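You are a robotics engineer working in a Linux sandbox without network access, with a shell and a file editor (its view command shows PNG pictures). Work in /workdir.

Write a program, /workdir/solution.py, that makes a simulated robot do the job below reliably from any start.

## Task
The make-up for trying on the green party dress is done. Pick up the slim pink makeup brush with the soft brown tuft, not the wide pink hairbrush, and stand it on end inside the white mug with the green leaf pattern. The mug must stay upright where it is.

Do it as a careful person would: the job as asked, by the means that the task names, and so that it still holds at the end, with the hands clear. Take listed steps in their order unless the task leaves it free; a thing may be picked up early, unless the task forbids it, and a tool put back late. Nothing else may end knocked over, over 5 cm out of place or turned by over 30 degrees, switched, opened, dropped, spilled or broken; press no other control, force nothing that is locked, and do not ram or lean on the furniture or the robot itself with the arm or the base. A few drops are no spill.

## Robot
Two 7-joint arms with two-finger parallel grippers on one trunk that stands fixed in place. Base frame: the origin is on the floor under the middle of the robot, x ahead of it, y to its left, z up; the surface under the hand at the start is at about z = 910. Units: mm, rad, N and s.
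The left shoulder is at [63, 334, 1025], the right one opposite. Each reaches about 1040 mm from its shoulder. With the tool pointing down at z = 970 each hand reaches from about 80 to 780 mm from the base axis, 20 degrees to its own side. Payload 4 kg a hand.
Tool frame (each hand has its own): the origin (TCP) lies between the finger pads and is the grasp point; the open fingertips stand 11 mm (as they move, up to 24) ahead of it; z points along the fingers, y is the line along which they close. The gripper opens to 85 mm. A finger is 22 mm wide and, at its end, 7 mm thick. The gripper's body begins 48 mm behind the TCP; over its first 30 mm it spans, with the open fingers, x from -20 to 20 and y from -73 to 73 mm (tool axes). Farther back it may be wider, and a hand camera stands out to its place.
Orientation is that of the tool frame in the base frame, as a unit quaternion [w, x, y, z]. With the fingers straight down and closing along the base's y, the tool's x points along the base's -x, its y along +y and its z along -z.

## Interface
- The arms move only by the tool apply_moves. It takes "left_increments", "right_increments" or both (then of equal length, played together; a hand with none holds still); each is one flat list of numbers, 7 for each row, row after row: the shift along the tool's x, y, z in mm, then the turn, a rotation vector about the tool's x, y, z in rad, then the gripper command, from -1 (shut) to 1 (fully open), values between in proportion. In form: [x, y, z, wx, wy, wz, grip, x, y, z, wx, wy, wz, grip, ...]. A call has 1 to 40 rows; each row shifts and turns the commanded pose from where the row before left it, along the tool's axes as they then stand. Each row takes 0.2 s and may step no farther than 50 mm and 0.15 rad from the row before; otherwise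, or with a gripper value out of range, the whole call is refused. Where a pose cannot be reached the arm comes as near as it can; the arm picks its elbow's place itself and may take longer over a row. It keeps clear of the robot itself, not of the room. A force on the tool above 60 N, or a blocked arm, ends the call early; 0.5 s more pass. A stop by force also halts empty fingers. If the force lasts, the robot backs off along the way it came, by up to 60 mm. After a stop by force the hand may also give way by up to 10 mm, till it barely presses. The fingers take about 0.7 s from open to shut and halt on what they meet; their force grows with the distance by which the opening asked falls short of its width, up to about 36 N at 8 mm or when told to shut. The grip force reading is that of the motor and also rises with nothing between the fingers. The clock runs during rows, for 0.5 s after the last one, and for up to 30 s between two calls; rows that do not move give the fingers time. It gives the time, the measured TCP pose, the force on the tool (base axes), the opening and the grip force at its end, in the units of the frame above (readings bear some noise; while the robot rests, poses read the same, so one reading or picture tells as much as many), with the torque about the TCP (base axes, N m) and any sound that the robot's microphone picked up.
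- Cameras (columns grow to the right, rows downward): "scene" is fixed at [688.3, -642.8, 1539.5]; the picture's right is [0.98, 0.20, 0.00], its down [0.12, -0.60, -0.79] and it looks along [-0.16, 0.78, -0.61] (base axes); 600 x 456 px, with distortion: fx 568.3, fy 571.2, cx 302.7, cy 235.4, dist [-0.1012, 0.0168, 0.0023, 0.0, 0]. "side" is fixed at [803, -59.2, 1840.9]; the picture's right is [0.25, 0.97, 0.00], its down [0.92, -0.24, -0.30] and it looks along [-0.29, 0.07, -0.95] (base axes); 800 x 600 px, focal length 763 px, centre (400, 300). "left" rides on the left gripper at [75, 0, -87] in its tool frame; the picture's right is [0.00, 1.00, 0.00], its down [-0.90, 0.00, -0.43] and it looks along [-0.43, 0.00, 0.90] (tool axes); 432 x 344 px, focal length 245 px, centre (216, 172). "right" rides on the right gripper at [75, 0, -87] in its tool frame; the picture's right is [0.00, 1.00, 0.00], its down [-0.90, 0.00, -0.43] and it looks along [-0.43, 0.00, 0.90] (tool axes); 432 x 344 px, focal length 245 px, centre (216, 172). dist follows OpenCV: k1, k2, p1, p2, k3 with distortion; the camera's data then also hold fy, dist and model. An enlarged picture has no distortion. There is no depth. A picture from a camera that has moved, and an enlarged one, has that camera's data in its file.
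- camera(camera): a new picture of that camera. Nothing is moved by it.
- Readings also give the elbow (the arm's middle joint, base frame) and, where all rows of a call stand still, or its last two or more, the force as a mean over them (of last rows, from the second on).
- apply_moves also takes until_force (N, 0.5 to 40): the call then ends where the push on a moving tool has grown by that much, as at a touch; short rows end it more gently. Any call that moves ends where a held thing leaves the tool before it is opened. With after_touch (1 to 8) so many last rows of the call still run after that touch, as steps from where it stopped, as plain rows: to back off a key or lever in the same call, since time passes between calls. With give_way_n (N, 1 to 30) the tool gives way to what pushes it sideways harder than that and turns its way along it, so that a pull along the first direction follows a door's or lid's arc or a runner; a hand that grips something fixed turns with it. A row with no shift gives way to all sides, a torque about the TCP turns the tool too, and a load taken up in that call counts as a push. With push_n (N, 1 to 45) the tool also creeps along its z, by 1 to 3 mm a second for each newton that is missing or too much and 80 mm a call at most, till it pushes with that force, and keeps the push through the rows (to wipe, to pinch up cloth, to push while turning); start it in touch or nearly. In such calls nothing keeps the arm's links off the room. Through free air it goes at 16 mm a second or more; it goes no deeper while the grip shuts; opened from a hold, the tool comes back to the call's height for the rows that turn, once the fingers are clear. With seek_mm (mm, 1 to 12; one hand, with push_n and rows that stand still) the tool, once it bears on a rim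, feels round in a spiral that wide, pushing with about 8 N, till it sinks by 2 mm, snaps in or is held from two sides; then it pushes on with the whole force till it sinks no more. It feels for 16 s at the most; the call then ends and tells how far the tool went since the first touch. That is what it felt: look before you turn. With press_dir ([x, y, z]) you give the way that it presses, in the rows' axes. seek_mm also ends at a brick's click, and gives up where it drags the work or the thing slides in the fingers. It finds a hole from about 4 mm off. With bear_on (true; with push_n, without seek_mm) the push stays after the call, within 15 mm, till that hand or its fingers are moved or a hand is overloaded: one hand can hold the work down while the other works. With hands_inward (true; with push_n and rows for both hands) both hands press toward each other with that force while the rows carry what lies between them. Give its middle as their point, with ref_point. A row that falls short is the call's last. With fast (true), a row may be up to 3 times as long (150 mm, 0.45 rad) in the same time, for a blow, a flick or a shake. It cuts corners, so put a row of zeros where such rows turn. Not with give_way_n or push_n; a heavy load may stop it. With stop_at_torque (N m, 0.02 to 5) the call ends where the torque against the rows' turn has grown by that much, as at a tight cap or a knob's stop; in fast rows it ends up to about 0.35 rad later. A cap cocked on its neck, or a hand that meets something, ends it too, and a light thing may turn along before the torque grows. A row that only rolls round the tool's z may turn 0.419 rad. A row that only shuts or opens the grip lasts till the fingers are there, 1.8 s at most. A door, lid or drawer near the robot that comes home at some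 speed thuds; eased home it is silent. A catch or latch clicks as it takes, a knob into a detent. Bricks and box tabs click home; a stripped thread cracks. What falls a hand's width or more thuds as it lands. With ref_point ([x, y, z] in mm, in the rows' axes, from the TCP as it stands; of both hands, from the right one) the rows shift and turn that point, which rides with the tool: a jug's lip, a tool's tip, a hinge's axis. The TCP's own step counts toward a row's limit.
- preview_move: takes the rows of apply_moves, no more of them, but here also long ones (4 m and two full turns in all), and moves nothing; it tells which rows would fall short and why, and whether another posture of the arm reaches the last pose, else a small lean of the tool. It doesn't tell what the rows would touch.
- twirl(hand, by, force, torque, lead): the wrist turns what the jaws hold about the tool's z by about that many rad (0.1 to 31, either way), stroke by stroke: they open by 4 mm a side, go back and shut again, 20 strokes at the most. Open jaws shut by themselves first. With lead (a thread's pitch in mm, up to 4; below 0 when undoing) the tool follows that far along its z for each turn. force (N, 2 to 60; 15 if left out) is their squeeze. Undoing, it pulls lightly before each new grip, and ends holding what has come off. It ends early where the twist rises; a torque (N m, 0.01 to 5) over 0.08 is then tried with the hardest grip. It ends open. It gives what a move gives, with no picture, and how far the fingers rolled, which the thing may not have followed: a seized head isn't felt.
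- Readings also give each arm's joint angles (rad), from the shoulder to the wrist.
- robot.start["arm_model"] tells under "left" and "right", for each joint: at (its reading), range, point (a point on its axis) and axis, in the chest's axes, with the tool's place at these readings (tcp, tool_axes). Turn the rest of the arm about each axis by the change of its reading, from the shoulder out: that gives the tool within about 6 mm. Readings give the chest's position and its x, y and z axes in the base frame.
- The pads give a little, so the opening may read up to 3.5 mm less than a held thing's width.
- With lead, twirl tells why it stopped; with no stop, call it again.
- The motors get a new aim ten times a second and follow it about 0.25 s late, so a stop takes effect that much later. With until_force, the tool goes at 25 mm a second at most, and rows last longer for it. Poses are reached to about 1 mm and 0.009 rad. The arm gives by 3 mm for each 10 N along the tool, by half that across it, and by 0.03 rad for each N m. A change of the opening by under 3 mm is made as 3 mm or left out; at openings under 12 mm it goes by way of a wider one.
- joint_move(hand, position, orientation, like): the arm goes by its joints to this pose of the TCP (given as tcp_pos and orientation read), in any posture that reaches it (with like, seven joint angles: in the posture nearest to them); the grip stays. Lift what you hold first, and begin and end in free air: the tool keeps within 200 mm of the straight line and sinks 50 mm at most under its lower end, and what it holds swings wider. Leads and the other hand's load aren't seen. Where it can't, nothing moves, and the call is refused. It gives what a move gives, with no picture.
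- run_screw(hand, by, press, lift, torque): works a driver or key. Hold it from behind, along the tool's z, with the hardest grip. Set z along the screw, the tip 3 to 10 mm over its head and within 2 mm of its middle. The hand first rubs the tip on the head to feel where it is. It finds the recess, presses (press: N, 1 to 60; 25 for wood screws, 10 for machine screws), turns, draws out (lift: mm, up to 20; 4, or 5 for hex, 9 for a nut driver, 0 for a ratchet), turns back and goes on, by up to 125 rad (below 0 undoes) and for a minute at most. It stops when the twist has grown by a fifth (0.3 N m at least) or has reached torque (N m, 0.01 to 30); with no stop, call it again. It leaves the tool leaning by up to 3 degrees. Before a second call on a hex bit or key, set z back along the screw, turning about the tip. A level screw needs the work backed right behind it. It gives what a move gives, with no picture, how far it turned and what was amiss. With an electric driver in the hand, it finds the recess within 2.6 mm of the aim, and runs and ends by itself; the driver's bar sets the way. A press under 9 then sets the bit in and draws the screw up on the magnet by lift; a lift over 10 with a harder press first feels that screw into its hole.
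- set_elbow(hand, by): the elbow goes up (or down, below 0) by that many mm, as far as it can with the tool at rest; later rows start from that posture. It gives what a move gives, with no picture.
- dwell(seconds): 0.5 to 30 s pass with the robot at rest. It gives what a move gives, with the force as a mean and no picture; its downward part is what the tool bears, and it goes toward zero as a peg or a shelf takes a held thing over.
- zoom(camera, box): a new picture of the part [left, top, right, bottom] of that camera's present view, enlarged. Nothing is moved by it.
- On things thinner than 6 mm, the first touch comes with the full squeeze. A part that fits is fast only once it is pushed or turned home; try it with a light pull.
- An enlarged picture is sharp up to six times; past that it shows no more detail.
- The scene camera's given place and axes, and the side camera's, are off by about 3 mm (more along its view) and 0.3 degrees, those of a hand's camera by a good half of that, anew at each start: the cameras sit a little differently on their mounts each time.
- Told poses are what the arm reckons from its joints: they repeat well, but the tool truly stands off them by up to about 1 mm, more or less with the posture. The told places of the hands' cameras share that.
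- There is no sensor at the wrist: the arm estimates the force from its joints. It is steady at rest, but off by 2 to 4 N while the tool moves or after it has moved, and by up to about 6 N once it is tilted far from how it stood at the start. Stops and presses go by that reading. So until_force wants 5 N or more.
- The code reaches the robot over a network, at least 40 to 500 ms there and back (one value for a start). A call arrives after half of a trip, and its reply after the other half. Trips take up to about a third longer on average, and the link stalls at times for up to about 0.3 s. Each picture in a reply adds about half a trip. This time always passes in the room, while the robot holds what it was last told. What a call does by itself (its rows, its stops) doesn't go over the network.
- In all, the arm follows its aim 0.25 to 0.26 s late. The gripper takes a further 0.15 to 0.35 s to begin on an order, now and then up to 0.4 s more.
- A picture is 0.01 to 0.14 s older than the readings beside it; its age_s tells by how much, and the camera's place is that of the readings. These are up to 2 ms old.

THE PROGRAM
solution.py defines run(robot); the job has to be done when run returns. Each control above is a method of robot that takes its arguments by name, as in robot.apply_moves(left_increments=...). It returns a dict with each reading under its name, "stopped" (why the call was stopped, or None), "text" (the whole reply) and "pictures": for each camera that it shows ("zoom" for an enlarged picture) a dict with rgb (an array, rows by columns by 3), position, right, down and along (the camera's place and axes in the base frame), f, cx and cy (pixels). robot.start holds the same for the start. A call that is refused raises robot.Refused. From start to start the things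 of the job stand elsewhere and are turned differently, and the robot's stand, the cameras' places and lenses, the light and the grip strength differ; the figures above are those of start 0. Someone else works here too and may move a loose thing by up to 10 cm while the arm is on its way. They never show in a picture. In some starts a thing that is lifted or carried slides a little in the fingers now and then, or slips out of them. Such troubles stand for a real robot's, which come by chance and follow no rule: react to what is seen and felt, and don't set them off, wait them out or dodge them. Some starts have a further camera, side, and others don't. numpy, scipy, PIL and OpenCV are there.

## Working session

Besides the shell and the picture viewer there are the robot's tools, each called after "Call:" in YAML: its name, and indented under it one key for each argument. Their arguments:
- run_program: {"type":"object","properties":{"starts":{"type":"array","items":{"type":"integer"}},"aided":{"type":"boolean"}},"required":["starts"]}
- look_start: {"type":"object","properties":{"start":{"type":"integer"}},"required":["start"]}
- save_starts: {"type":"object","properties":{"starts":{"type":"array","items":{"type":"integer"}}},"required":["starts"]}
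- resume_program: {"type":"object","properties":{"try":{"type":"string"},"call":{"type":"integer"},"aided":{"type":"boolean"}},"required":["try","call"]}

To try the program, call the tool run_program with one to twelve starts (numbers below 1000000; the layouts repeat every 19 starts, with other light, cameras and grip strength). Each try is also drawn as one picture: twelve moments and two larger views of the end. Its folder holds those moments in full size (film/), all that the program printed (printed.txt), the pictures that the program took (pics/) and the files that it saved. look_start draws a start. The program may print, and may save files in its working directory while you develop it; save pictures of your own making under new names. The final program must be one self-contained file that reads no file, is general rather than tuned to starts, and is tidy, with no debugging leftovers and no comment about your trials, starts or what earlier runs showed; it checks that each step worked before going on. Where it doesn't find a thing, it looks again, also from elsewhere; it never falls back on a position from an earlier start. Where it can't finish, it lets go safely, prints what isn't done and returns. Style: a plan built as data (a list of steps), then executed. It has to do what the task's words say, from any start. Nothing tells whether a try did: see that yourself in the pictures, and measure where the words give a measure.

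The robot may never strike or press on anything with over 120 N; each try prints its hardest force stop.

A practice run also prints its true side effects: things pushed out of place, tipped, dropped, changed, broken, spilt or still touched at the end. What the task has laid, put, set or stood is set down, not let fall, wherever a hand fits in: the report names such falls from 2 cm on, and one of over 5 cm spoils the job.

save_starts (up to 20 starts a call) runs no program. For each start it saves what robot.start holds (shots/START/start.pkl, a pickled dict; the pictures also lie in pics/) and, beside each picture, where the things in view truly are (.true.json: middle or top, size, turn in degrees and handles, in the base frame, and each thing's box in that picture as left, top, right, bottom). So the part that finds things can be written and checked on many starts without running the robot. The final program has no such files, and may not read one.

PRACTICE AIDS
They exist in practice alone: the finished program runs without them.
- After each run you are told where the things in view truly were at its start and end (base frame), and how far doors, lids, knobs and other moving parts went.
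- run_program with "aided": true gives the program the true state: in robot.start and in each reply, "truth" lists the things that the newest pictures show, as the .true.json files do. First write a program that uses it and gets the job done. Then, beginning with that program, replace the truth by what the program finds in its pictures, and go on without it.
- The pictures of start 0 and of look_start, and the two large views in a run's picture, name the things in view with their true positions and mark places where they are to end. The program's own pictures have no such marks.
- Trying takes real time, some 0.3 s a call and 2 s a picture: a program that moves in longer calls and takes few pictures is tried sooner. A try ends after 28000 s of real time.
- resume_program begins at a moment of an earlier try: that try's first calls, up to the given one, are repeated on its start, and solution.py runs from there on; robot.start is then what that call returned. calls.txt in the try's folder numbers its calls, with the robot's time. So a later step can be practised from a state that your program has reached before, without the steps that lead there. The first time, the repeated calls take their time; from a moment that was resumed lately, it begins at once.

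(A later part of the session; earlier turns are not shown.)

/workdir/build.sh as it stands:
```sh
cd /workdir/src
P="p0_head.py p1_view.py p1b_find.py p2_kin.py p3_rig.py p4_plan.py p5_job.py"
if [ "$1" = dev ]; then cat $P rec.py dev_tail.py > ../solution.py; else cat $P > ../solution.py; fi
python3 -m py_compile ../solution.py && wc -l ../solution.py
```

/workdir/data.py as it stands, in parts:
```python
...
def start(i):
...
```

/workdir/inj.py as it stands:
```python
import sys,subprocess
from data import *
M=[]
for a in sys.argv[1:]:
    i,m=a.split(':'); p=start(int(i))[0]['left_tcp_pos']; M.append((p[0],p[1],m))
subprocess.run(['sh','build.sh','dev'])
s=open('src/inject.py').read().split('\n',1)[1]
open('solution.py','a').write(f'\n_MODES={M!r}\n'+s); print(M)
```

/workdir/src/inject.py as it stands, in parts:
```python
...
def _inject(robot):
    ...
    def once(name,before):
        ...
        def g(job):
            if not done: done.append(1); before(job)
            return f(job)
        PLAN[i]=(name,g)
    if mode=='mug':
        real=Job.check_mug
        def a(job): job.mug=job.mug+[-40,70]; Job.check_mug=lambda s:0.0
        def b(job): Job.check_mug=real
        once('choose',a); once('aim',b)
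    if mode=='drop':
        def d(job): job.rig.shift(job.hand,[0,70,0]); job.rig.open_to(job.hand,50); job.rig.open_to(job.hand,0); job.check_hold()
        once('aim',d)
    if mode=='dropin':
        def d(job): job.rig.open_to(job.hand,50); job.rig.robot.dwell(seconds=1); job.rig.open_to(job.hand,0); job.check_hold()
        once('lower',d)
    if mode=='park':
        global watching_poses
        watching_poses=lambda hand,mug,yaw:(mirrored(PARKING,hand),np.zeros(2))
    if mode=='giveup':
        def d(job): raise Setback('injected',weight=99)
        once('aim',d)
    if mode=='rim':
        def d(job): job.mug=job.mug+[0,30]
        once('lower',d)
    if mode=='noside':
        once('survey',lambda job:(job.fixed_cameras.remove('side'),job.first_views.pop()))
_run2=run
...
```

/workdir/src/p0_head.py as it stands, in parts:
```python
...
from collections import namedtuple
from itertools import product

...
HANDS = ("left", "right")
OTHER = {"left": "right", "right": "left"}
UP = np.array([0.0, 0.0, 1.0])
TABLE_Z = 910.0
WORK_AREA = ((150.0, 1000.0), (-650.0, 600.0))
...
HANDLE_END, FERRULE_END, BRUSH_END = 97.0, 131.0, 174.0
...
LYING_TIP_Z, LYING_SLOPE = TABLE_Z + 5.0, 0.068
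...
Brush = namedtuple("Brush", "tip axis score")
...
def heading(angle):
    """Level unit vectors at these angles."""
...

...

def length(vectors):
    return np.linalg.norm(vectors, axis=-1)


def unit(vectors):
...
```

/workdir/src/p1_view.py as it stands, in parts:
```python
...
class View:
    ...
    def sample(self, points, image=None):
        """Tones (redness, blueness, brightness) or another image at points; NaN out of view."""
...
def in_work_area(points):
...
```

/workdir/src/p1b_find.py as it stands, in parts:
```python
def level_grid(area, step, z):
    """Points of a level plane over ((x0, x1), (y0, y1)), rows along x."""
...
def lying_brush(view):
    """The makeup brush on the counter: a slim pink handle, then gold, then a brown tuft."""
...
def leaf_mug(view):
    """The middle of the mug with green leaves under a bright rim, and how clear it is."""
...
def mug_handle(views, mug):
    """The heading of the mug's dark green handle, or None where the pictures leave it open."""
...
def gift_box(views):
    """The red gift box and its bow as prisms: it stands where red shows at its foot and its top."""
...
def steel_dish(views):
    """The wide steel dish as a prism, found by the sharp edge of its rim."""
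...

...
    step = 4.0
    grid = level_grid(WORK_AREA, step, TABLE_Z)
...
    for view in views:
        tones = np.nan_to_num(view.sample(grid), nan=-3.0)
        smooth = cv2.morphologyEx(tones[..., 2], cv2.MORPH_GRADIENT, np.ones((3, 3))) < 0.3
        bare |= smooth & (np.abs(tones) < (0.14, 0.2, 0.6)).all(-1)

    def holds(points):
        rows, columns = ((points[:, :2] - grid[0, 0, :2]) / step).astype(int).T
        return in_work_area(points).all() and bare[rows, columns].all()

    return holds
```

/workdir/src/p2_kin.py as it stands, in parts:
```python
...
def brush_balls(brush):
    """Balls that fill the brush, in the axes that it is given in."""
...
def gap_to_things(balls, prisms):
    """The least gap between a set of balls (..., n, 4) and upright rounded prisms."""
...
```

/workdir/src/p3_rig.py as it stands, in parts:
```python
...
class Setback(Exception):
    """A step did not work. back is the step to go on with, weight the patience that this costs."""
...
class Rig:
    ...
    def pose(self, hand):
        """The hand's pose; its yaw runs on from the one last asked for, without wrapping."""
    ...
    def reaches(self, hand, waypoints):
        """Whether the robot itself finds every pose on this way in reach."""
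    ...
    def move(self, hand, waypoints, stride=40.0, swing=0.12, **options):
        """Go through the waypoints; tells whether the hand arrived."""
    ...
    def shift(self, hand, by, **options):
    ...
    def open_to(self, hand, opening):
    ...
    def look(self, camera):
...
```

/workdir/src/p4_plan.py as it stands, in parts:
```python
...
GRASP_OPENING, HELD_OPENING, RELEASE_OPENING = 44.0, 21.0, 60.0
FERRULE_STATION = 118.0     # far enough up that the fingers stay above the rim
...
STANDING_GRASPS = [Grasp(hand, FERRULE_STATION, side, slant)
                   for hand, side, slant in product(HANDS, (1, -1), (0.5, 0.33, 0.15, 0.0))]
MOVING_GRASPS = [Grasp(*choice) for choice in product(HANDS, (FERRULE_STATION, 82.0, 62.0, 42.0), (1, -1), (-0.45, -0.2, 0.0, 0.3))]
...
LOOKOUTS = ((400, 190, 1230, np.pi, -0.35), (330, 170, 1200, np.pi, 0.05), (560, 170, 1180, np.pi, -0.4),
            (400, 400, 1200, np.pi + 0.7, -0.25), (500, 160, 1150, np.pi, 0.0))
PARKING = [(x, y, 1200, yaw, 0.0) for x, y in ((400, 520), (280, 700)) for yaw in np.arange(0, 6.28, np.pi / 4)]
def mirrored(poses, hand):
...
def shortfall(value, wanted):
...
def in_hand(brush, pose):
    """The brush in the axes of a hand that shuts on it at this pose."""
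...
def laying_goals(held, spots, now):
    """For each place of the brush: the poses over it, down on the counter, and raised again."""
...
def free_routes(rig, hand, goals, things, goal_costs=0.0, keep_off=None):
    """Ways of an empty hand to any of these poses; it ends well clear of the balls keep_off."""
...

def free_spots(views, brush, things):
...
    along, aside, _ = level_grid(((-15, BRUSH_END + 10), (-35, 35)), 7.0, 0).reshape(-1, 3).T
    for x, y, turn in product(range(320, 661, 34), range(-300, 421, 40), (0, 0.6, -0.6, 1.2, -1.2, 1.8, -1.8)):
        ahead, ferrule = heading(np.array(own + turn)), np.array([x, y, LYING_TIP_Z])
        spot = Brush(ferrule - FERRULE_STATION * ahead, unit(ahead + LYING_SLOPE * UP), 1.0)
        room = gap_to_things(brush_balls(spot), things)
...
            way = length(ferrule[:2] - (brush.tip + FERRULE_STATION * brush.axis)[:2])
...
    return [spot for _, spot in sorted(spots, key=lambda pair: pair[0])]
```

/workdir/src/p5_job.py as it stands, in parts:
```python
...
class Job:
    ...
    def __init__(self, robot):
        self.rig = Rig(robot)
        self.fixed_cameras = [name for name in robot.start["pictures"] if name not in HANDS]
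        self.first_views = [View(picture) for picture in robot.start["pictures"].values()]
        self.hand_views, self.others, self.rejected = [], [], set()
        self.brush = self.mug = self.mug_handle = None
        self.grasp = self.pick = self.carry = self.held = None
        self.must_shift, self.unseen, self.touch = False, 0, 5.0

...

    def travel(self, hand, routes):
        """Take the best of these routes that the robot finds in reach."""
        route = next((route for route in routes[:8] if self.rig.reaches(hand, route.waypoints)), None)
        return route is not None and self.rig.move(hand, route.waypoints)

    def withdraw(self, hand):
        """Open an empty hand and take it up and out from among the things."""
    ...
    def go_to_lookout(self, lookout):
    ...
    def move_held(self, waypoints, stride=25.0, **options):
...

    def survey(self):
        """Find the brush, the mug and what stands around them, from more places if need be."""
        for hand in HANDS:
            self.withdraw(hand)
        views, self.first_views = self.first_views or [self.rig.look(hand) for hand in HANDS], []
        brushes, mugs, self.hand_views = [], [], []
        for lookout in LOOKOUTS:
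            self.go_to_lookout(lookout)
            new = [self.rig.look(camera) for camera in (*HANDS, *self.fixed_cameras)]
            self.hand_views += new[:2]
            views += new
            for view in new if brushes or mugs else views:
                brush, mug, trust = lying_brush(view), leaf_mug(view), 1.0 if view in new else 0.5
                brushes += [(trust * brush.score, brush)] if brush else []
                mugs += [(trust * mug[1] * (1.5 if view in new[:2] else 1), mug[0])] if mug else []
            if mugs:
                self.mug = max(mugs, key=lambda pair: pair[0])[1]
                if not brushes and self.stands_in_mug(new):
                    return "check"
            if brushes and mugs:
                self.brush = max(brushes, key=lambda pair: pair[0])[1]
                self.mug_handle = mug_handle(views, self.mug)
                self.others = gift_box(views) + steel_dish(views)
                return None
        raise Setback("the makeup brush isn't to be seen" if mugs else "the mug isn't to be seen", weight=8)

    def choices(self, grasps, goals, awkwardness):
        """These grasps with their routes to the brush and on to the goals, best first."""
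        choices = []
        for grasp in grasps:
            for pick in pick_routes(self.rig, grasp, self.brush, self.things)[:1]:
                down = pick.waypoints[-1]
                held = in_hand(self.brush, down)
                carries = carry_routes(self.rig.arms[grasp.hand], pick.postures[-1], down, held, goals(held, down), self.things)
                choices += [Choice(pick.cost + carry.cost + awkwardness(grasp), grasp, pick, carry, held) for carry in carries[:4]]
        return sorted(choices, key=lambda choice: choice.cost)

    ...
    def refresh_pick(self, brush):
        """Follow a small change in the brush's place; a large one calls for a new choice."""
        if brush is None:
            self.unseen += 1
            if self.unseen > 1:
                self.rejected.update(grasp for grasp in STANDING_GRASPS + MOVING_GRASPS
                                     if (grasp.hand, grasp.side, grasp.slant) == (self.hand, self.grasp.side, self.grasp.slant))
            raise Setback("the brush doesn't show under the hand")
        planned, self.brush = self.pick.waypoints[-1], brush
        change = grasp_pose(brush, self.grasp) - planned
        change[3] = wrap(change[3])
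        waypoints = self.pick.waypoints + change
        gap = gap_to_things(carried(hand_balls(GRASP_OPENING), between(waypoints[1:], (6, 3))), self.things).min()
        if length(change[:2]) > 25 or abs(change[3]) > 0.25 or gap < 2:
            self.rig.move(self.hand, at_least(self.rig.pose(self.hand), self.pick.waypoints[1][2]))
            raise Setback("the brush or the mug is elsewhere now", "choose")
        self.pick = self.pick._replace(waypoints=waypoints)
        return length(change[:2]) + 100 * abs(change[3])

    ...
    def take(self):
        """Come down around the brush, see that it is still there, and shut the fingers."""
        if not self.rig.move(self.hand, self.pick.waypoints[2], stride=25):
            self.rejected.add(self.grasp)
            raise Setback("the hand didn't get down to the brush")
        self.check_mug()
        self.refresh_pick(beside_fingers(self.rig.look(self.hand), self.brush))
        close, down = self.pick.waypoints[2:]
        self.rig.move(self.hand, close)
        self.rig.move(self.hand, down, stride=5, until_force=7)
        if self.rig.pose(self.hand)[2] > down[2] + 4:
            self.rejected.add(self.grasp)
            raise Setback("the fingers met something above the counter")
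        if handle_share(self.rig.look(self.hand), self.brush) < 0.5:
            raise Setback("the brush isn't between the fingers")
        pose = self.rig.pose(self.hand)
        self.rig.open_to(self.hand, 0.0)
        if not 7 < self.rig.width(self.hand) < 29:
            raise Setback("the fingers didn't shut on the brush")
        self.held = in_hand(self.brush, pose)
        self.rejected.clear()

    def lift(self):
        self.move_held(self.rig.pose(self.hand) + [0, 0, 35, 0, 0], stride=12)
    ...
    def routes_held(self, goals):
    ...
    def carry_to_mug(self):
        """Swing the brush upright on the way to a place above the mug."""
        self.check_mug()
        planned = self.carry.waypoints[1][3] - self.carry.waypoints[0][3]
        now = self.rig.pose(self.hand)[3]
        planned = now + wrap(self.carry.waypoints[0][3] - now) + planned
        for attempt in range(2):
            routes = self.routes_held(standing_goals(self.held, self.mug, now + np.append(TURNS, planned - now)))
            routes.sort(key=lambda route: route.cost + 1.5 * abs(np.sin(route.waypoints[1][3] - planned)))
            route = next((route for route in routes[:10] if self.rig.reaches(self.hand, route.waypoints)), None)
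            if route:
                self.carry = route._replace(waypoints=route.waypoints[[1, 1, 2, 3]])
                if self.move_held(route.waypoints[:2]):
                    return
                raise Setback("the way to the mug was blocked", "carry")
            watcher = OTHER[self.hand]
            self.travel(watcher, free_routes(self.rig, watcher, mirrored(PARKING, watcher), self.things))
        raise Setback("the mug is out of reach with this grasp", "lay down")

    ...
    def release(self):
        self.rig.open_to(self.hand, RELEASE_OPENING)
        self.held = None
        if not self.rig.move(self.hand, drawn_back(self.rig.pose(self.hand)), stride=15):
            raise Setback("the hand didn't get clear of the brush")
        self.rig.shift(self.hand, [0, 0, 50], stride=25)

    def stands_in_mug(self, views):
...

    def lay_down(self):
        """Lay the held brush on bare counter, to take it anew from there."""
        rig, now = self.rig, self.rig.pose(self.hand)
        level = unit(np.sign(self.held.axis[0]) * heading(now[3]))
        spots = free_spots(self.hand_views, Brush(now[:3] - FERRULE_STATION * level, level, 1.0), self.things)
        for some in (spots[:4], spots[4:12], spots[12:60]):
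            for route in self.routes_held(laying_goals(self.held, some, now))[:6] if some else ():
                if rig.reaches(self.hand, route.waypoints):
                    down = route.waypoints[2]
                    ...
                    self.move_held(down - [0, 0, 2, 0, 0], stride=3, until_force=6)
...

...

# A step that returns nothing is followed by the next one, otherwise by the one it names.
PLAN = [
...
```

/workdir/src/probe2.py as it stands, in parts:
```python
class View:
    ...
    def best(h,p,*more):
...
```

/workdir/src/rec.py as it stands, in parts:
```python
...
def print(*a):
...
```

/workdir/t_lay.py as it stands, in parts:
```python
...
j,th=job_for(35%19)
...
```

```bash
cd /workdir && python3 - <<'E'
p='/workdir/src/p1b_find.py'; s=open(p).read()
old=s[s.index('def bare_counter'):]
new='''def bare_counter(views, brush):
    """A test that tells whether all of some points lie on plain, smooth counter, or where the brush lay."""
    step = 4.0
    grid = level_grid(WORK_AREA, step, TABLE_Z)
    stations = np.clip((grid - brush.tip) @ brush.axis, 0, BRUSH_END)
    bare = length((grid - brush.tip - stations[..., None] * brush.axis)[..., :2]) < 15 + stations / 7
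    for view in views:
        tones = np.nan_to_num(view.sample(grid), nan=-3.0)
        smooth = cv2.morphologyEx(tones[..., 2], cv2.MORPH_GRADIENT, np.ones((3, 3))) < 0.3
        bare |= smooth & (np.abs(tones) < (0.14, 0.2, 0.6)).all(-1)

    def holds(points):
        rows, columns = ((points[:, :2] - grid[0, 0, :2]) / step).astype(int).T
        return in_work_area(points).all() and bare[rows, columns].all()

    return holds


'''
open(p,'w').write(s.replace(old,new))
p='/workdir/src/p4_plan.py'; s=open(p).read()
old=s[s.index('def free_spots'):]
new='''def free_spots(views, brush, things):
    """Places for the brush on bare counter with room for the hand, those near its last place first."""
    spots, own, is_bare = [], np.arctan2(brush.axis[1], brush.axis[0]), bare_counter(views, brush)
    along, aside, _ = level_grid(((-15, BRUSH_END + 10), (-35, 35)), 7.0, 0).reshape(-1, 3).T
    for x, y, turn in product(range(320, 661, 34), range(-300, 421, 40), (0, 0.6, -0.6, 1.2, -1.2, 1.8, -1.8)):
        ahead, ferrule = heading(np.array(own + turn)), np.array([x, y, LYING_TIP_Z])
        spot = Brush(ferrule - FERRULE_STATION * ahead, unit(ahead + LYING_SLOPE * UP), 1.0)
        room = gap_to_things(brush_balls(spot), things)
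        if room > 45 and is_bare(spot.tip + np.outer(along, ahead) + np.outer(aside, np.cross(UP, ahead))):
            way = length(ferrule[:2] - (brush.tip + FERRULE_STATION * brush.axis)[:2])
            spots.append((way / 300 + abs(x - 480) / 200 + 0.2 * abs(turn) + 3 * shortfall(room, 130), spot))
    return [spot for _, spot in sorted(spots, key=lambda pair: pair[0])]


'''
open(p,'w').write(s.replace(old,new))
E
sed -i 's/^spots=free_spots.*/spots=free_spots(j.hand_views,j.brush,j.things); print(len(spots))/' t_lay.py
cat >> t_lay.py <<'E'
G=laying_goals(j.held,[j.brush],now); print('own place',len(j.routes_held(G)))
for a,b in((0,4),(4,12),(12,60),(60,200)): print(a,b,len(j.routes_held(laying_goals(j.held,spots[a:b],now))) if spots[a:b] else None)
E
python3 t_lay.py
```

```text
['000_start.pkl', '004_camera.pkl', '005_camera.pkl', '006_camera.pkl', '007_camera.pkl', '013_camera.pkl', '014_camera.pkl', '015_camera.pkl', '017_camera.pkl', '018_camera.pkl', '021_camera.pkl', '024_camera.pkl', 'calls.txt', 'dev.txt', 'film', 'film.png', 'pics', 'printed.txt', 'solution.py']
[ 4.10400000e+02  7.85000000e+01  1.17540000e+03  3.08318531e+00
 -1.06000000e+00]
102
[490. 300. 923.] -92.0
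[524. 300. 923.] -92.0
[524. 340. 923.] -57.0
[524. 380. 923.] -23.0
[558. 300. 923.] -57.0
[524. 300. 923.] -126.0
[490. 340. 923.] 80.0
[524. 260. 923.] -92.0
[592. 300. 923.] -23.0
[490. 260. 923.] -92.0
[558. 380. 923.] -23.0
[524. 340. 923.] 80.0
0 0
own place 1
0 4 0
4 12 0
12 60 0
60 200 0
```

```bash
cd /workdir && cat >> t_lay.py <<'E'
h=bare_counter(j.hand_views,j.brush); cl=dict(zip(h.__code__.co_freevars,[c.cell_contents for c in h.__closure__]))
ims=[np.nan_to_num(v.sample(cl['grid'],v.rgb)).astype('u1')[...,::-1] for v in j.hand_views]+[np.dstack([cl['bare'].astype('u1')*255]*3)]
cv2.imwrite('v.png',cv2.resize(np.hstack([i[::-1,::-1] for i in ims]),None,fx=1.8,fy=1.8))
E
python3 t_lay.py >/dev/null
```

```text
(no output)
```

View /workdir/v.png

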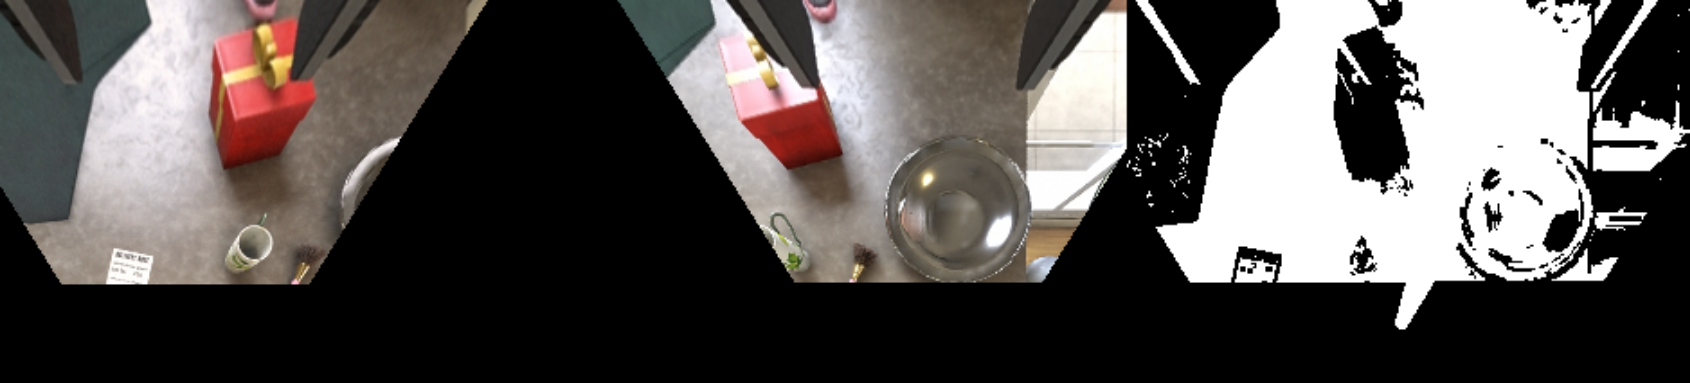

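```bash
cd /workdir && python3 - <<'E'
p='/workdir/src/p5_job.py'; s=open(p).read()

# lay down
old=s[s.index('    def lay_down(self):'):s.index('# A step that returns nothing')]
new='''    def laying_route(self):
        """A way to lay the held brush down: where it lay before, if that will do, or on bare counter."""
        spots = free_spots(self.hand_views, self.brush, self.things)
        back = [self.brush] if gap_to_things(brush_balls(self.brush), self.things) > 5 else []
        groups = [spots[:4], spots[4:12], spots[12:60]]
        for group in filter(None, groups + [back] if self.must_shift else [back] + groups):
            route = self.first_in_reach(self.hand, self.routes_held(laying_goals(self.held, group, self.rig.pose(self.hand))))
            if route:
                return route
        return None

    def lay_down(self):
        """Lay the held brush on the counter, to take it anew from there."""
        route = self.laying_route()
        if route is None:
            self.park(OTHER[self.hand])
            route = self.laying_route()
        if route is None:
            raise Setback("no free place to lay the brush down", "carry", weight=4)
        down = route.waypoints[2]
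        if not self.move_held(np.vstack([route.waypoints[:2], down + [0, 0, 25, 0, 0]])):
            raise Setback("the way down to the counter was blocked", "lay down", weight=3)
        self.move_held(down - [0, 0, 2, 0, 0], stride=3, until_force=6)
        self.let_go(GRASP_OPENING)
        return "survey"

    def give_up(self):
        """Set the brush down, on whatever is under it if there is no better place, and take the hands away."""
        failures = Setback, self.rig.robot.Refused
        if self.held:
            with suppress(*failures):
                self.lay_down()
        if self.held:
            with suppress(*failures):
                self.rig.shift(self.hand, [0, 0, TABLE_Z - self.rig.pose(self.hand)[2]], stride=8, until_force=6)
                self.let_go(GRASP_OPENING)
        for hand in HANDS:
            with suppress(*failures):
                self.withdraw(hand)


'''
s=s.replace(old,new)

s=s.replace('''    def travel(self, hand, routes):
        """Take the best of these routes that the robot finds in reach."""
        route = next((route for route in routes[:8] if self.rig.reaches(hand, route.waypoints)), None)
        return route is not None and self.rig.move(hand, route.waypoints)
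''','''    def first_in_reach(self, hand, routes):
        return next((route for route in routes[:8] if self.rig.reaches(hand, route.waypoints)), None)

    def travel(self, hand, routes):
        """Take the best of these routes that the robot finds in reach."""
        route = self.first_in_reach(hand, routes)
        return route is not None and self.rig.move(hand, route.waypoints)

    def park(self, hand):
        """Take an empty hand out to its own side."""
        poses = mirrored(PARKING, hand)
        self.travel(hand, free_routes(self.rig, hand, poses, self.things, -np.abs(poses[:, 1]) / 200))
''')
s=s.replace('''            route = next((route for route in routes[:10] if self.rig.reaches(self.hand, route.waypoints)), None)
''','''            route = self.first_in_reach(self.hand, routes)
''')
s=s.replace('''            watcher = OTHER[self.hand]
            self.travel(watcher, free_routes(self.rig, watcher, mirrored(PARKING, watcher), self.things))
''','''            self.park(OTHER[self.hand])
''')
s=s.replace('''        self.rig.open_to(self.hand, RELEASE_OPENING)
        self.held = None
''','''        self.let_go(RELEASE_OPENING)
''')
s=s.replace('''    def survey(self):''','''    def let_go(self, opening):
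        self.rig.open_to(self.hand, opening)
        self.held = None

    def survey(self):''')
s=s.replace("for attempt in range(2):","for _ in range(2):")

# doubt places where a close look showed no brush
old=s[s.index('    def survey(self):'):s.index('    def choices(self')]
new='''    def belief(self, brush):
        """How much a sighting counts: less where a close look has already shown no brush."""
        return brush.score * 0.5 ** sum(length(brush.tip - tip) < 25 for tip in self.vain_places)

    def survey(self):
        """Find the brush, the mug and what stands around them, from more places if need be."""
        for hand in HANDS:
            self.withdraw(hand)
        views, self.first_views = self.first_views or [self.rig.look(hand) for hand in HANDS], []
        brushes, mugs, self.hand_views = [], [], []
        for lookout in LOOKOUTS:
            self.go_to_lookout(lookout)
            new = [self.rig.look(camera) for camera in (*HANDS, *self.fixed_cameras)]
            self.hand_views += new[:2]
            views += new
            for view in views if lookout is LOOKOUTS[0] else new:
                brush, mug, trust = lying_brush(view), leaf_mug(view), 1.0 if view in new else 0.5
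                if brush and self.belief(brush) > 0.1:
                    brushes.append((trust * self.belief(brush), brush))
                if mug:
                    mugs.append((trust * mug[1] * (1.5 if view in new[:2] else 1), mug[0]))
            if mugs:
                self.mug = best(mugs)
                if not brushes and self.stands_in_mug(new):
                    return "check"
            if brushes and mugs:
                self.brush = best(brushes)
                self.mug_handle = mug_handle(views, self.mug)
                self.others = gift_box(views) + steel_dish(views)
                return None
        raise Setback("the makeup brush isn't to be seen" if mugs else "the mug isn't to be seen", weight=8)

'''
s=s.replace(old,new)
s=s.replace('''        if brush is None:
            self.unseen += 1
            if self.unseen > 1:
                self.rejected.update(grasp for grasp in STANDING_GRASPS + MOVING_GRASPS
                                     if (grasp.hand, grasp.side, grasp.slant) == (self.hand, self.grasp.side, self.grasp.slant))
''','''        if brush is None:
            if self.belief(self.brush) < self.brush.score:
                self.rejected.update(grasp for grasp in STANDING_GRASPS + MOVING_GRASPS
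                                     if grasp._replace(station=self.grasp.station) == self.grasp)
            self.vain_places.append(self.brush.tip)
''')
s=s.replace('''        self.hand_views, self.others, self.rejected = [], [], set()''','''        self.hand_views, self.others, self.vain_places, self.rejected = [], [], [], set()''')
s=s.replace('''self.must_shift, self.unseen, self.touch = False, 0, 5.0''','''self.must_shift, self.touch = False, 5.0''')
s=s.replace('''        self.held = in_hand(self.brush, pose)
        self.rejected.clear()
''','''        self.held = in_hand(self.brush, pose)
        self.rejected.clear()
        self.vain_places.clear()
''')
open(p,'w').write(s)
p='/workdir/src/p0_head.py'; s=open(p).read()
s=s.replace("from itertools","from contextlib import suppress\nfrom itertools")
s=s.replace('''def length(vectors):''','''def best(scored):
    """The thing with the highest score among pairs (score, thing)."""
    return max(scored, key=lambda pair: pair[0])[1]


def length(vectors):''')
open(p,'w').write(s)
E
grep -n "best" src/p*.py
```

```text
src/p0_head.py:45:def best(scored):
src/p1b_find.py:160:    best = np.unravel_index(response.argmax(), response.shape)
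src/p1b_find.py:161:    return grid[best][:2], float(response[best])
src/p1b_find.py:197:    best = votes.argmax()
src/p1b_find.py:198:    rival = votes[np.abs(wrap(angles - angles[best])) > 0.7].max()
src/p1b_find.py:199:    return angles[best] if votes[best] > 1.6 * rival + 0.15 else None
src/p1b_find.py:236:    best = np.unravel_index(response.argmax(), response.shape)
src/p1b_find.py:237:    return [Prism(grid[best][:2], 0, (0, 0), DISH_RADIUS + 4, DISH_TOP)] if response[best] > 0.6 else []
src/p5_job.py:42:        """Take the best of these routes that the robot finds in reach."""
src/p5_job.py:124:                self.mug = best(mugs)
src/p5_job.py:128:                self.brush = best(brushes)
src/p5_job.py:135:        """These grasps with their routes to the brush and on to the goals, best first."""
src/p5_job.py:165:        """Some unlike choices, each with the free hand's routes to its post, best first."""
src/probe2.py:10:    def best(h,p,*more):
src/probe2.py:24:    g.move('right',best('right',p)); g.look('right')
src/probe2.py:30:        g.move(h,best(h,grasp+[0,0,(70,35,35)[i],0,0])); g.look(h)
src/probe2.py:39:    g.move(h,best(h,p),stride=25,swing=0.1); g.look(h)
```

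```bash
cd /workdir && sed -i 's/^def best(scored)/def likeliest(scored)/' src/p0_head.py && sed -i 's/= best(mugs)/= likeliest(mugs)/; s/= best(brushes)/= likeliest(brushes)/; s/if not brushes and self.stands_in_mug(new)/if self.grasp and not brushes and self.stands_in_mug(new)/' src/p5_job.py && python3 - <<'E'
p='/workdir/src/inject.py'; s=open(p).read()
s=s.replace("once('choose',a); once('aim',b)","once('carry',a); once('aim',b)")
s=s.replace("np.zeros(2))","np.zeros(len(PARKING)))")
s=s.replace("    if mode=='noside':","""    if mode=='regrasp':
        def d(job): raise Setback('injected','lay down')
        once('aim',d)
    if mode=='parknoside':
        watching_poses=lambda hand,mug,yaw:(mirrored(PARKING,hand),np.zeros(len(PARKING)))
    if mode in('noside','parknoside'):""")
s=s.replace("lambda job:(job.fixed_cameras.remove('side'),job.first_views.pop())","lambda job:'side' in job.fixed_cameras and (job.fixed_cameras.remove('side'),job.first_views.pop(list(robot.start['pictures']).index('side')))")
open(p,'w').write(s)
E
python3 - <<'E'
from data import *
print([i for i in range(60) if 'side' not in start(i)[0]['pictures']], list(start(0)[0]['pictures']))
E
python3 inj.py 28:park 35:giveup 21:mug 27:regrasp 41:noside 44:parknoside 49:mug 50:regrasp
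```

```text
[] ['scene', 'right', 'left', 'side']
1305 ../solution.py
[(416.7, 349.4, 'park'), (347.4, 144.3, 'giveup'), (312.4, 572.7, 'mug'), (340.1, 161.3, 'regrasp'), (440.8, 131.8, 'noside'), (345.2, 149.2, 'parknoside'), (542.2, 39.6, 'mug'), (449.2, 98.4, 'regrasp')]
```

Call:
run_program:
  starts: [28,35,21,27,41,44,49,50]
  aided: true

```text
start 28: the program ran to its end; ended at 62 s after 51 calls; force stops 0; side effects: none; picture: runs/012_start28/film.png
truly, at the start (base frame, mm): makeup brush middle [334.0, 219.0, 926.0], turned -5.0 degrees; leaf mug top [428.0, -46.0, 916.0], turned 58.0 degrees; delivery note middle [370.0, 320.0, 911.0], its own corners [[311.0, 378.0, 910.0], [292.0, 290.0, 910.0], [429.0, 261.0, 910.0], [448.0, 349.0, 910.0]], 100% lying open; leaf-pattern mug middle [438.0, -31.0, 960.0], turned 58.0 degrees; wide steel dish middle [510.0, -270.0, 930.0], turned 180.0 degrees; gift box lid middle [700.0, 60.0, 1007.0], turned -165.0 degrees; cutlery chest top drawer middle [391.0, 102.0, 770.0], slid to 0.0 (shut 0.0, open 400.0); gift box middle [700.0, 60.0, 958.0], turned -165.0 degrees
truly, at the end (base frame, mm): makeup brush middle [423.0, -53.0, 1000.0], turned -111.0 degrees; leaf mug top [428.0, -46.0, 916.0], turned 58.0 degrees; leaf-pattern mug middle [438.0, -31.0, 960.0], turned 58.0 degrees; gift box lid middle [700.0, 60.0, 1007.0], turned -165.0 degrees; gift box middle [700.0, 60.0, 958.0], turned -165.0 degrees; delivery note middle [370.0, 320.0, 911.0], its own corners [[311.0, 378.0, 910.0], [292.0, 290.0, 910.0], [429.0, 261.0, 910.0], [448.0, 349.0, 910.0]], 100% lying open; cutlery chest top drawer middle [391.0, 102.0, 770.0], slid to 0.0 (shut 0.0, open 400.0); wide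 steel dish middle [510.0, -270.0, 930.0], turned 180.0 degrees
truly, parts that move: cutlery chest top drawer slides from 0 (shut) to 400 (open) mm: 0 at the start, 0 to 0 on the way, 0 at the end; cutlery chest middle drawer slides from 0 (shut) to 400 (open) mm: 0 at the start, 0 to 0 on the way, 0 at the end
Done: the makeup brush stands in the leaf mug.

start 35: the program ran to its end; ended at 59 s after 36 calls; force stops 0; side effects: none; picture: runs/012_start35/film.png
truly, at the start (base frame, mm): makeup brush middle [362.0, -45.0, 926.0], turned -24.0 degrees; leaf mug top [416.0, 77.0, 916.0], turned -24.0 degrees; wide steel dish middle [510.0, -270.0, 930.0], turned 180.0 degrees; leaf-pattern mug middle [433.0, 70.0, 960.0], turned -24.0 degrees; delivery note middle [370.0, 320.0, 911.0], its own corners [[311.0, 378.0, 910.0], [292.0, 290.0, 910.0], [429.0, 261.0, 910.0], [448.0, 349.0, 910.0]], 100% lying open; gift box lid middle [700.0, 60.0, 1007.0], turned -165.0 degrees; gift box middle [700.0, 60.0, 958.0], turned -165.0 degrees; cutlery chest top drawer middle [391.0, 102.0, 770.0], slid to 0.0 (shut 0.0, open 400.0)
truly, at the end (base frame, mm): makeup brush middle [363.0, -45.0, 926.0], turned -23.0 degrees; leaf mug top [416.0, 77.0, 916.0], turned -24.0 degrees; leaf-pattern mug middle [433.0, 70.0, 960.0], turned -24.0 degrees; delivery note middle [370.0, 320.0, 911.0], its own corners [[311.0, 378.0, 910.0], [292.0, 290.0, 910.0], [429.0, 261.0, 910.0], [448.0, 349.0, 910.0]], 100% lying open; wide steel dish middle [510.0, -270.0, 930.0], turned 180.0 degrees; cutlery chest top drawer middle [391.0, 102.0, 770.0], slid to 0.0 (shut 0.0, open 400.0); gift box lid middle [700.0, 60.0, 1007.0], turned -165.0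 degrees; gift box middle [700.0, 60.0, 958.0], turned -165.0 degrees
truly, parts that move: cutlery chest top drawer slides from 0 (shut) to 400 (open) mm: 0 at the start, 0 to 0 on the way, 0 at the end
aim: injected
Not done: the makeup brush doesn't stand in the leaf mug (aim: injected).

start 21: the program ran to its end; ended at 71 s after 49 calls; force stops 0; side effects: none; picture: runs/012_start21/film.png
truly, at the start (base frame, mm): makeup brush middle [522.0, 120.0, 926.0], turned -160.0 degrees; leaf mug top [515.0, -98.0, 916.0], turned -3.0 degrees; leaf-pattern mug middle [533.0, -99.0, 960.0], turned -3.0 degrees; wide steel dish middle [610.0, -320.0, 930.0], turned 180.0 degrees; delivery note middle [470.0, 270.0, 911.0], its own corners [[411.0, 328.0, 910.0], [392.0, 240.0, 910.0], [529.0, 211.0, 910.0], [548.0, 299.0, 910.0]], 100% lying open
truly, at the end (base frame, mm): makeup brush middle [517.0, -106.0, 1000.0], turned -79.0 degrees; leaf mug top [515.0, -98.0, 916.0], turned -3.0 degrees; leaf-pattern mug middle [533.0, -99.0, 960.0], turned -3.0 degrees; gift box lid middle [800.0, 10.0, 1007.0], turned -165.0 degrees; gift box middle [800.0, 10.0, 958.0], turned -165.0 degrees; delivery note middle [470.0, 270.0, 911.0], its own corners [[411.0, 328.0, 910.0], [392.0, 240.0, 910.0], [529.0, 211.0, 910.0], [548.0, 299.0, 910.0]], 100% lying open; wide steel dish middle [610.0, -320.0, 930.0], turned 180.0 degrees
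aim: the mug is elsewhere now
Done: the makeup brush stands in the leaf mug.

start 27: the program ran to its end; ended at 136 s after 111 calls; force stops 0; side effects: none; picture: runs/012_start27/film.png
truly, at the start (base frame, mm): makeup brush middle [603.0, 11.0, 926.0], turned -158.0 degrees; leaf mug top [393.0, -48.0, 916.0], turned 121.0 degrees; leaf-pattern mug middle [384.0, -33.0, 960.0], turned 121.0 degrees; delivery note middle [470.0, 220.0, 911.0], its own corners [[411.0, 278.0, 910.0], [392.0, 190.0, 910.0], [529.0, 161.0, 910.0], [548.0, 249.0, 910.0]], 100% lying open; wide steel dish middle [610.0, -370.0, 930.0], turned 180.0 degrees; cutlery chest top drawer middle [491.0, 2.0, 770.0], slid to 0.0 (shut 0.0, open 400.0); gift box lid middle [800.0, -40.0, 1007.0], turned -165.0 degrees; gift box middle [800.0, -40.0, 958.0], turned -165.0 degrees
truly, at the end (base frame, mm): makeup brush middle [388.0, -56.0, 1000.0], turned -98.0 degrees; leaf mug top [393.0, -48.0, 916.0], turned 121.0 degrees; leaf-pattern mug middle [384.0, -33.0, 960.0], turned 121.0 degrees; delivery note middle [470.0, 220.0, 911.0], its own corners [[411.0, 278.0, 910.0], [392.0, 190.0, 910.0], [529.0, 161.0, 910.0], [548.0, 249.0, 910.0]], 100% lying open; cutlery chest top drawer middle [491.0, 2.0, 770.0], slid to 0.0 (shut 0.0, open 400.0); gift box lid middle [800.0, -40.0, 1007.0], turned -165.0 degrees
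truly, parts that move: cutlery chest top drawer slides from 0 (shut) to 400 (open) mm: 0 at the start, 0 to 0 on the way, 0 at the end; cutlery chest middle drawer slides from 0 (shut) to 400 (open) mm: 0 at the start, 0 to 0 on the way, 0 at the end
aim: injected
lift: the brush left the fingers
Done: the makeup brush stands in the leaf mug.

start 41: the program ran to its end; ended at 59 s after 43 calls; force stops 0; side effects: none; picture: runs/012_start41/film.png
truly, at the start (base frame, mm): makeup brush middle [369.0, -67.0, 926.0], turned -112.0 degrees; leaf mug top [540.0, -4.0, 916.0], turned 63.0 degrees; leaf-pattern mug middle [548.0, 12.0, 960.0], turned 63.0 degrees; delivery note middle [370.0, 270.0, 911.0], its own corners [[311.0, 329.0, 910.0], [292.0, 241.0, 910.0], [429.0, 211.0, 910.0], [448.0, 299.0, 910.0]], 100% lying open; wide steel dish middle [510.0, -320.0, 930.0], turned 180.0 degrees; gift box lid middle [700.0, 10.0, 1007.0], turned -165.0 degrees; gift box middle [700.0, 10.0, 958.0], turned -165.0 degrees; cutlery chest top drawer middle [391.0, 53.0, 770.0], slid to 0.0 (shut 0.0, open 400.0)
truly, at the end (base frame, mm): makeup brush middle [548.0, -7.0, 999.0], turned -12.0 degrees; leaf mug top [540.0, -4.0, 916.0], turned 63.0 degrees; leaf-pattern mug middle [548.0, 12.0, 960.0], turned 63.0 degrees; gift box lid middle [700.0, 10.0, 1007.0], turned -165.0 degrees; delivery note middle [370.0, 270.0, 911.0], its own corners [[311.0, 329.0, 910.0], [292.0, 241.0, 910.0], [429.0, 211.0, 910.0], [448.0, 299.0, 910.0]], 100% lying open; gift box middle [700.0, 10.0, 958.0], turned -165.0 degrees; cutlery chest top drawer middle [391.0, 53.0, 770.0], slid to 0.0 (shut 0.0, open 400.0); wide steel dish middle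 [510.0, -320.0, 930.0], turned 180.0 degrees
truly, parts that move: cutlery chest top drawer slides from 0 (shut) to 400 (open) mm: 0 at the start, 0 to 0 on the way, 0 at the end
Done: the makeup brush stands in the leaf mug.

start 44: the program ran to its end; ended at 78 s after 81 calls; force stops 0; side effects: none; picture: runs/012_start44/film.png
truly, at the start (base frame, mm): makeup brush middle [592.0, 97.0, 926.0], turned 159.0 degrees; leaf mug top [385.0, -14.0, 916.0], turned -113.0 degrees; leaf-pattern mug middle [378.0, -31.0, 960.0], turned -113.0 degrees; delivery note middle [470.0, 270.0, 911.0], its own corners [[411.0, 328.0, 910.0], [392.0, 240.0, 910.0], [529.0, 211.0, 910.0], [548.0, 299.0, 910.0]], 100% lying open; wide steel dish middle [610.0, -320.0, 930.0], turned 180.0 degrees; gift box lid middle [800.0, 10.0, 1007.0], turned -165.0 degrees; cutlery chest top drawer middle [491.0, 52.0, 770.0], slid to 0.0 (shut 0.0, open 400.0); gift box middle [800.0, 10.0, 958.0], turned -165.0 degrees
truly, at the end (base frame, mm): makeup brush middle [385.0, -24.0, 999.0], turned -112.0 degrees; leaf mug top [385.0, -14.0, 916.0], turned -113.0 degrees; leaf-pattern mug middle [378.0, -31.0, 960.0], turned -113.0 degrees; delivery note middle [470.0, 270.0, 911.0], its own corners [[411.0, 328.0, 910.0], [392.0, 240.0, 910.0], [529.0, 211.0, 910.0], [548.0, 299.0, 910.0]], 100% lying open; wide steel dish middle [610.0, -320.0, 930.0], turned 180.0 degrees; gift box lid middle [800.0, 10.0, 1007.0], turned -165.0 degrees; gift box middle [800.0, 10.0, 958.0], turned -165.0 degrees
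truly, parts that move: cutlery chest top drawer slides from 0 (shut) to 400 (open) mm: 0 at the start, 0 to 0 on the way, 0 at the end
choose: no way to take the brush was found
take: the brush doesn't show under the hand
Done: the makeup brush stands in the leaf mug.

start 49: the program ran to its end; ended at 73 s after 50 calls; force stops 0; side effects: none; picture: runs/012_start49/film.png
truly, at the start (base frame, mm): makeup brush middle [408.0, 56.0, 926.0], turned 85.0 degrees; leaf mug top [319.0, -353.0, 916.0], turned 177.0 degrees; gift box lid middle [700.0, -40.0, 1007.0], turned -165.0 degrees; leaf-pattern mug middle [301.0, -352.0, 960.0], turned 177.0 degrees; wide steel dish middle [510.0, -370.0, 930.0], turned 180.0 degrees; gift box middle [700.0, -40.0, 958.0], turned -165.0 degrees; delivery note middle [370.0, 220.0, 911.0], its own corners [[311.0, 278.0, 910.0], [292.0, 190.0, 910.0], [429.0, 161.0, 910.0], [448.0, 249.0, 910.0]], 100% lying open; cutlery chest top drawer middle [391.0, 2.0, 770.0], slid to 0.0 (shut 0.0, open 400.0)
truly, at the end (base frame, mm): makeup brush middle [322.0, -360.0, 1000.0], turned -77.0 degrees; leaf mug top [319.0, -353.0, 916.0], turned 176.0 degrees; leaf-pattern mug middle [301.0, -352.0, 960.0], turned 176.0 degrees; wide steel dish middle [510.0, -370.0, 930.0], turned 180.0 degrees
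truly, parts that move: cutlery chest top drawer slides from 0 (shut) to 400 (open) mm: 0 at the start, 0 to 0 on the way, 0 at the end; cutlery chest middle drawer slides from 0 (shut) to 400 (open) mm: 0 at the start, 0 to 0 on the way, 0 at the end
aim: the mug is elsewhere now
Done: the makeup brush stands in the leaf mug.

start 50: the program ran to its end; ended at 113 s after 81 calls; force stops 0; side effects: none; picture: runs/012_start50/film.png
truly, at the start (base frame, mm): makeup brush middle [404.0, -9.0, 926.0], turned -36.0 degrees; leaf mug top [469.0, -160.0, 916.0], turned 42.0 degrees; leaf-pattern mug middle [483.0, -148.0, 960.0], turned 42.0 degrees; delivery note middle [370.0, 220.0, 911.0], its own corners [[311.0, 279.0, 910.0], [292.0, 191.0, 910.0], [429.0, 161.0, 910.0], [448.0, 249.0, 910.0]], 100% lying open; wide steel dish middle [510.0, -370.0, 930.0], turned 180.0 degrees; gift box lid middle [700.0, -40.0, 1007.0], turned -165.0 degrees; gift box middle [700.0, -40.0, 958.0], turned -165.0 degrees
truly, at the end (base frame, mm): makeup brush middle [475.0, -166.0, 999.0], turned -34.0 degrees; leaf mug top [469.0, -160.0, 916.0], turned 42.0 degrees; leaf-pattern mug middle [482.0, -148.0, 960.0], turned 42.0 degrees; gift box lid middle [700.0, -40.0, 1007.0], turned -165.0 degrees; gift box middle [700.0, -40.0, 958.0], turned -165.0 degrees; delivery note middle [370.0, 220.0, 911.0], its own corners [[311.0, 279.0, 910.0], [292.0, 191.0, 910.0], [429.0, 161.0, 910.0], [448.0, 249.0, 910.0]], 100% lying open; wide steel dish middle [510.0, -370.0, 930.0], turned 180.0 degrees
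aim: injected
Done: the makeup brush stands in the leaf mug.
```

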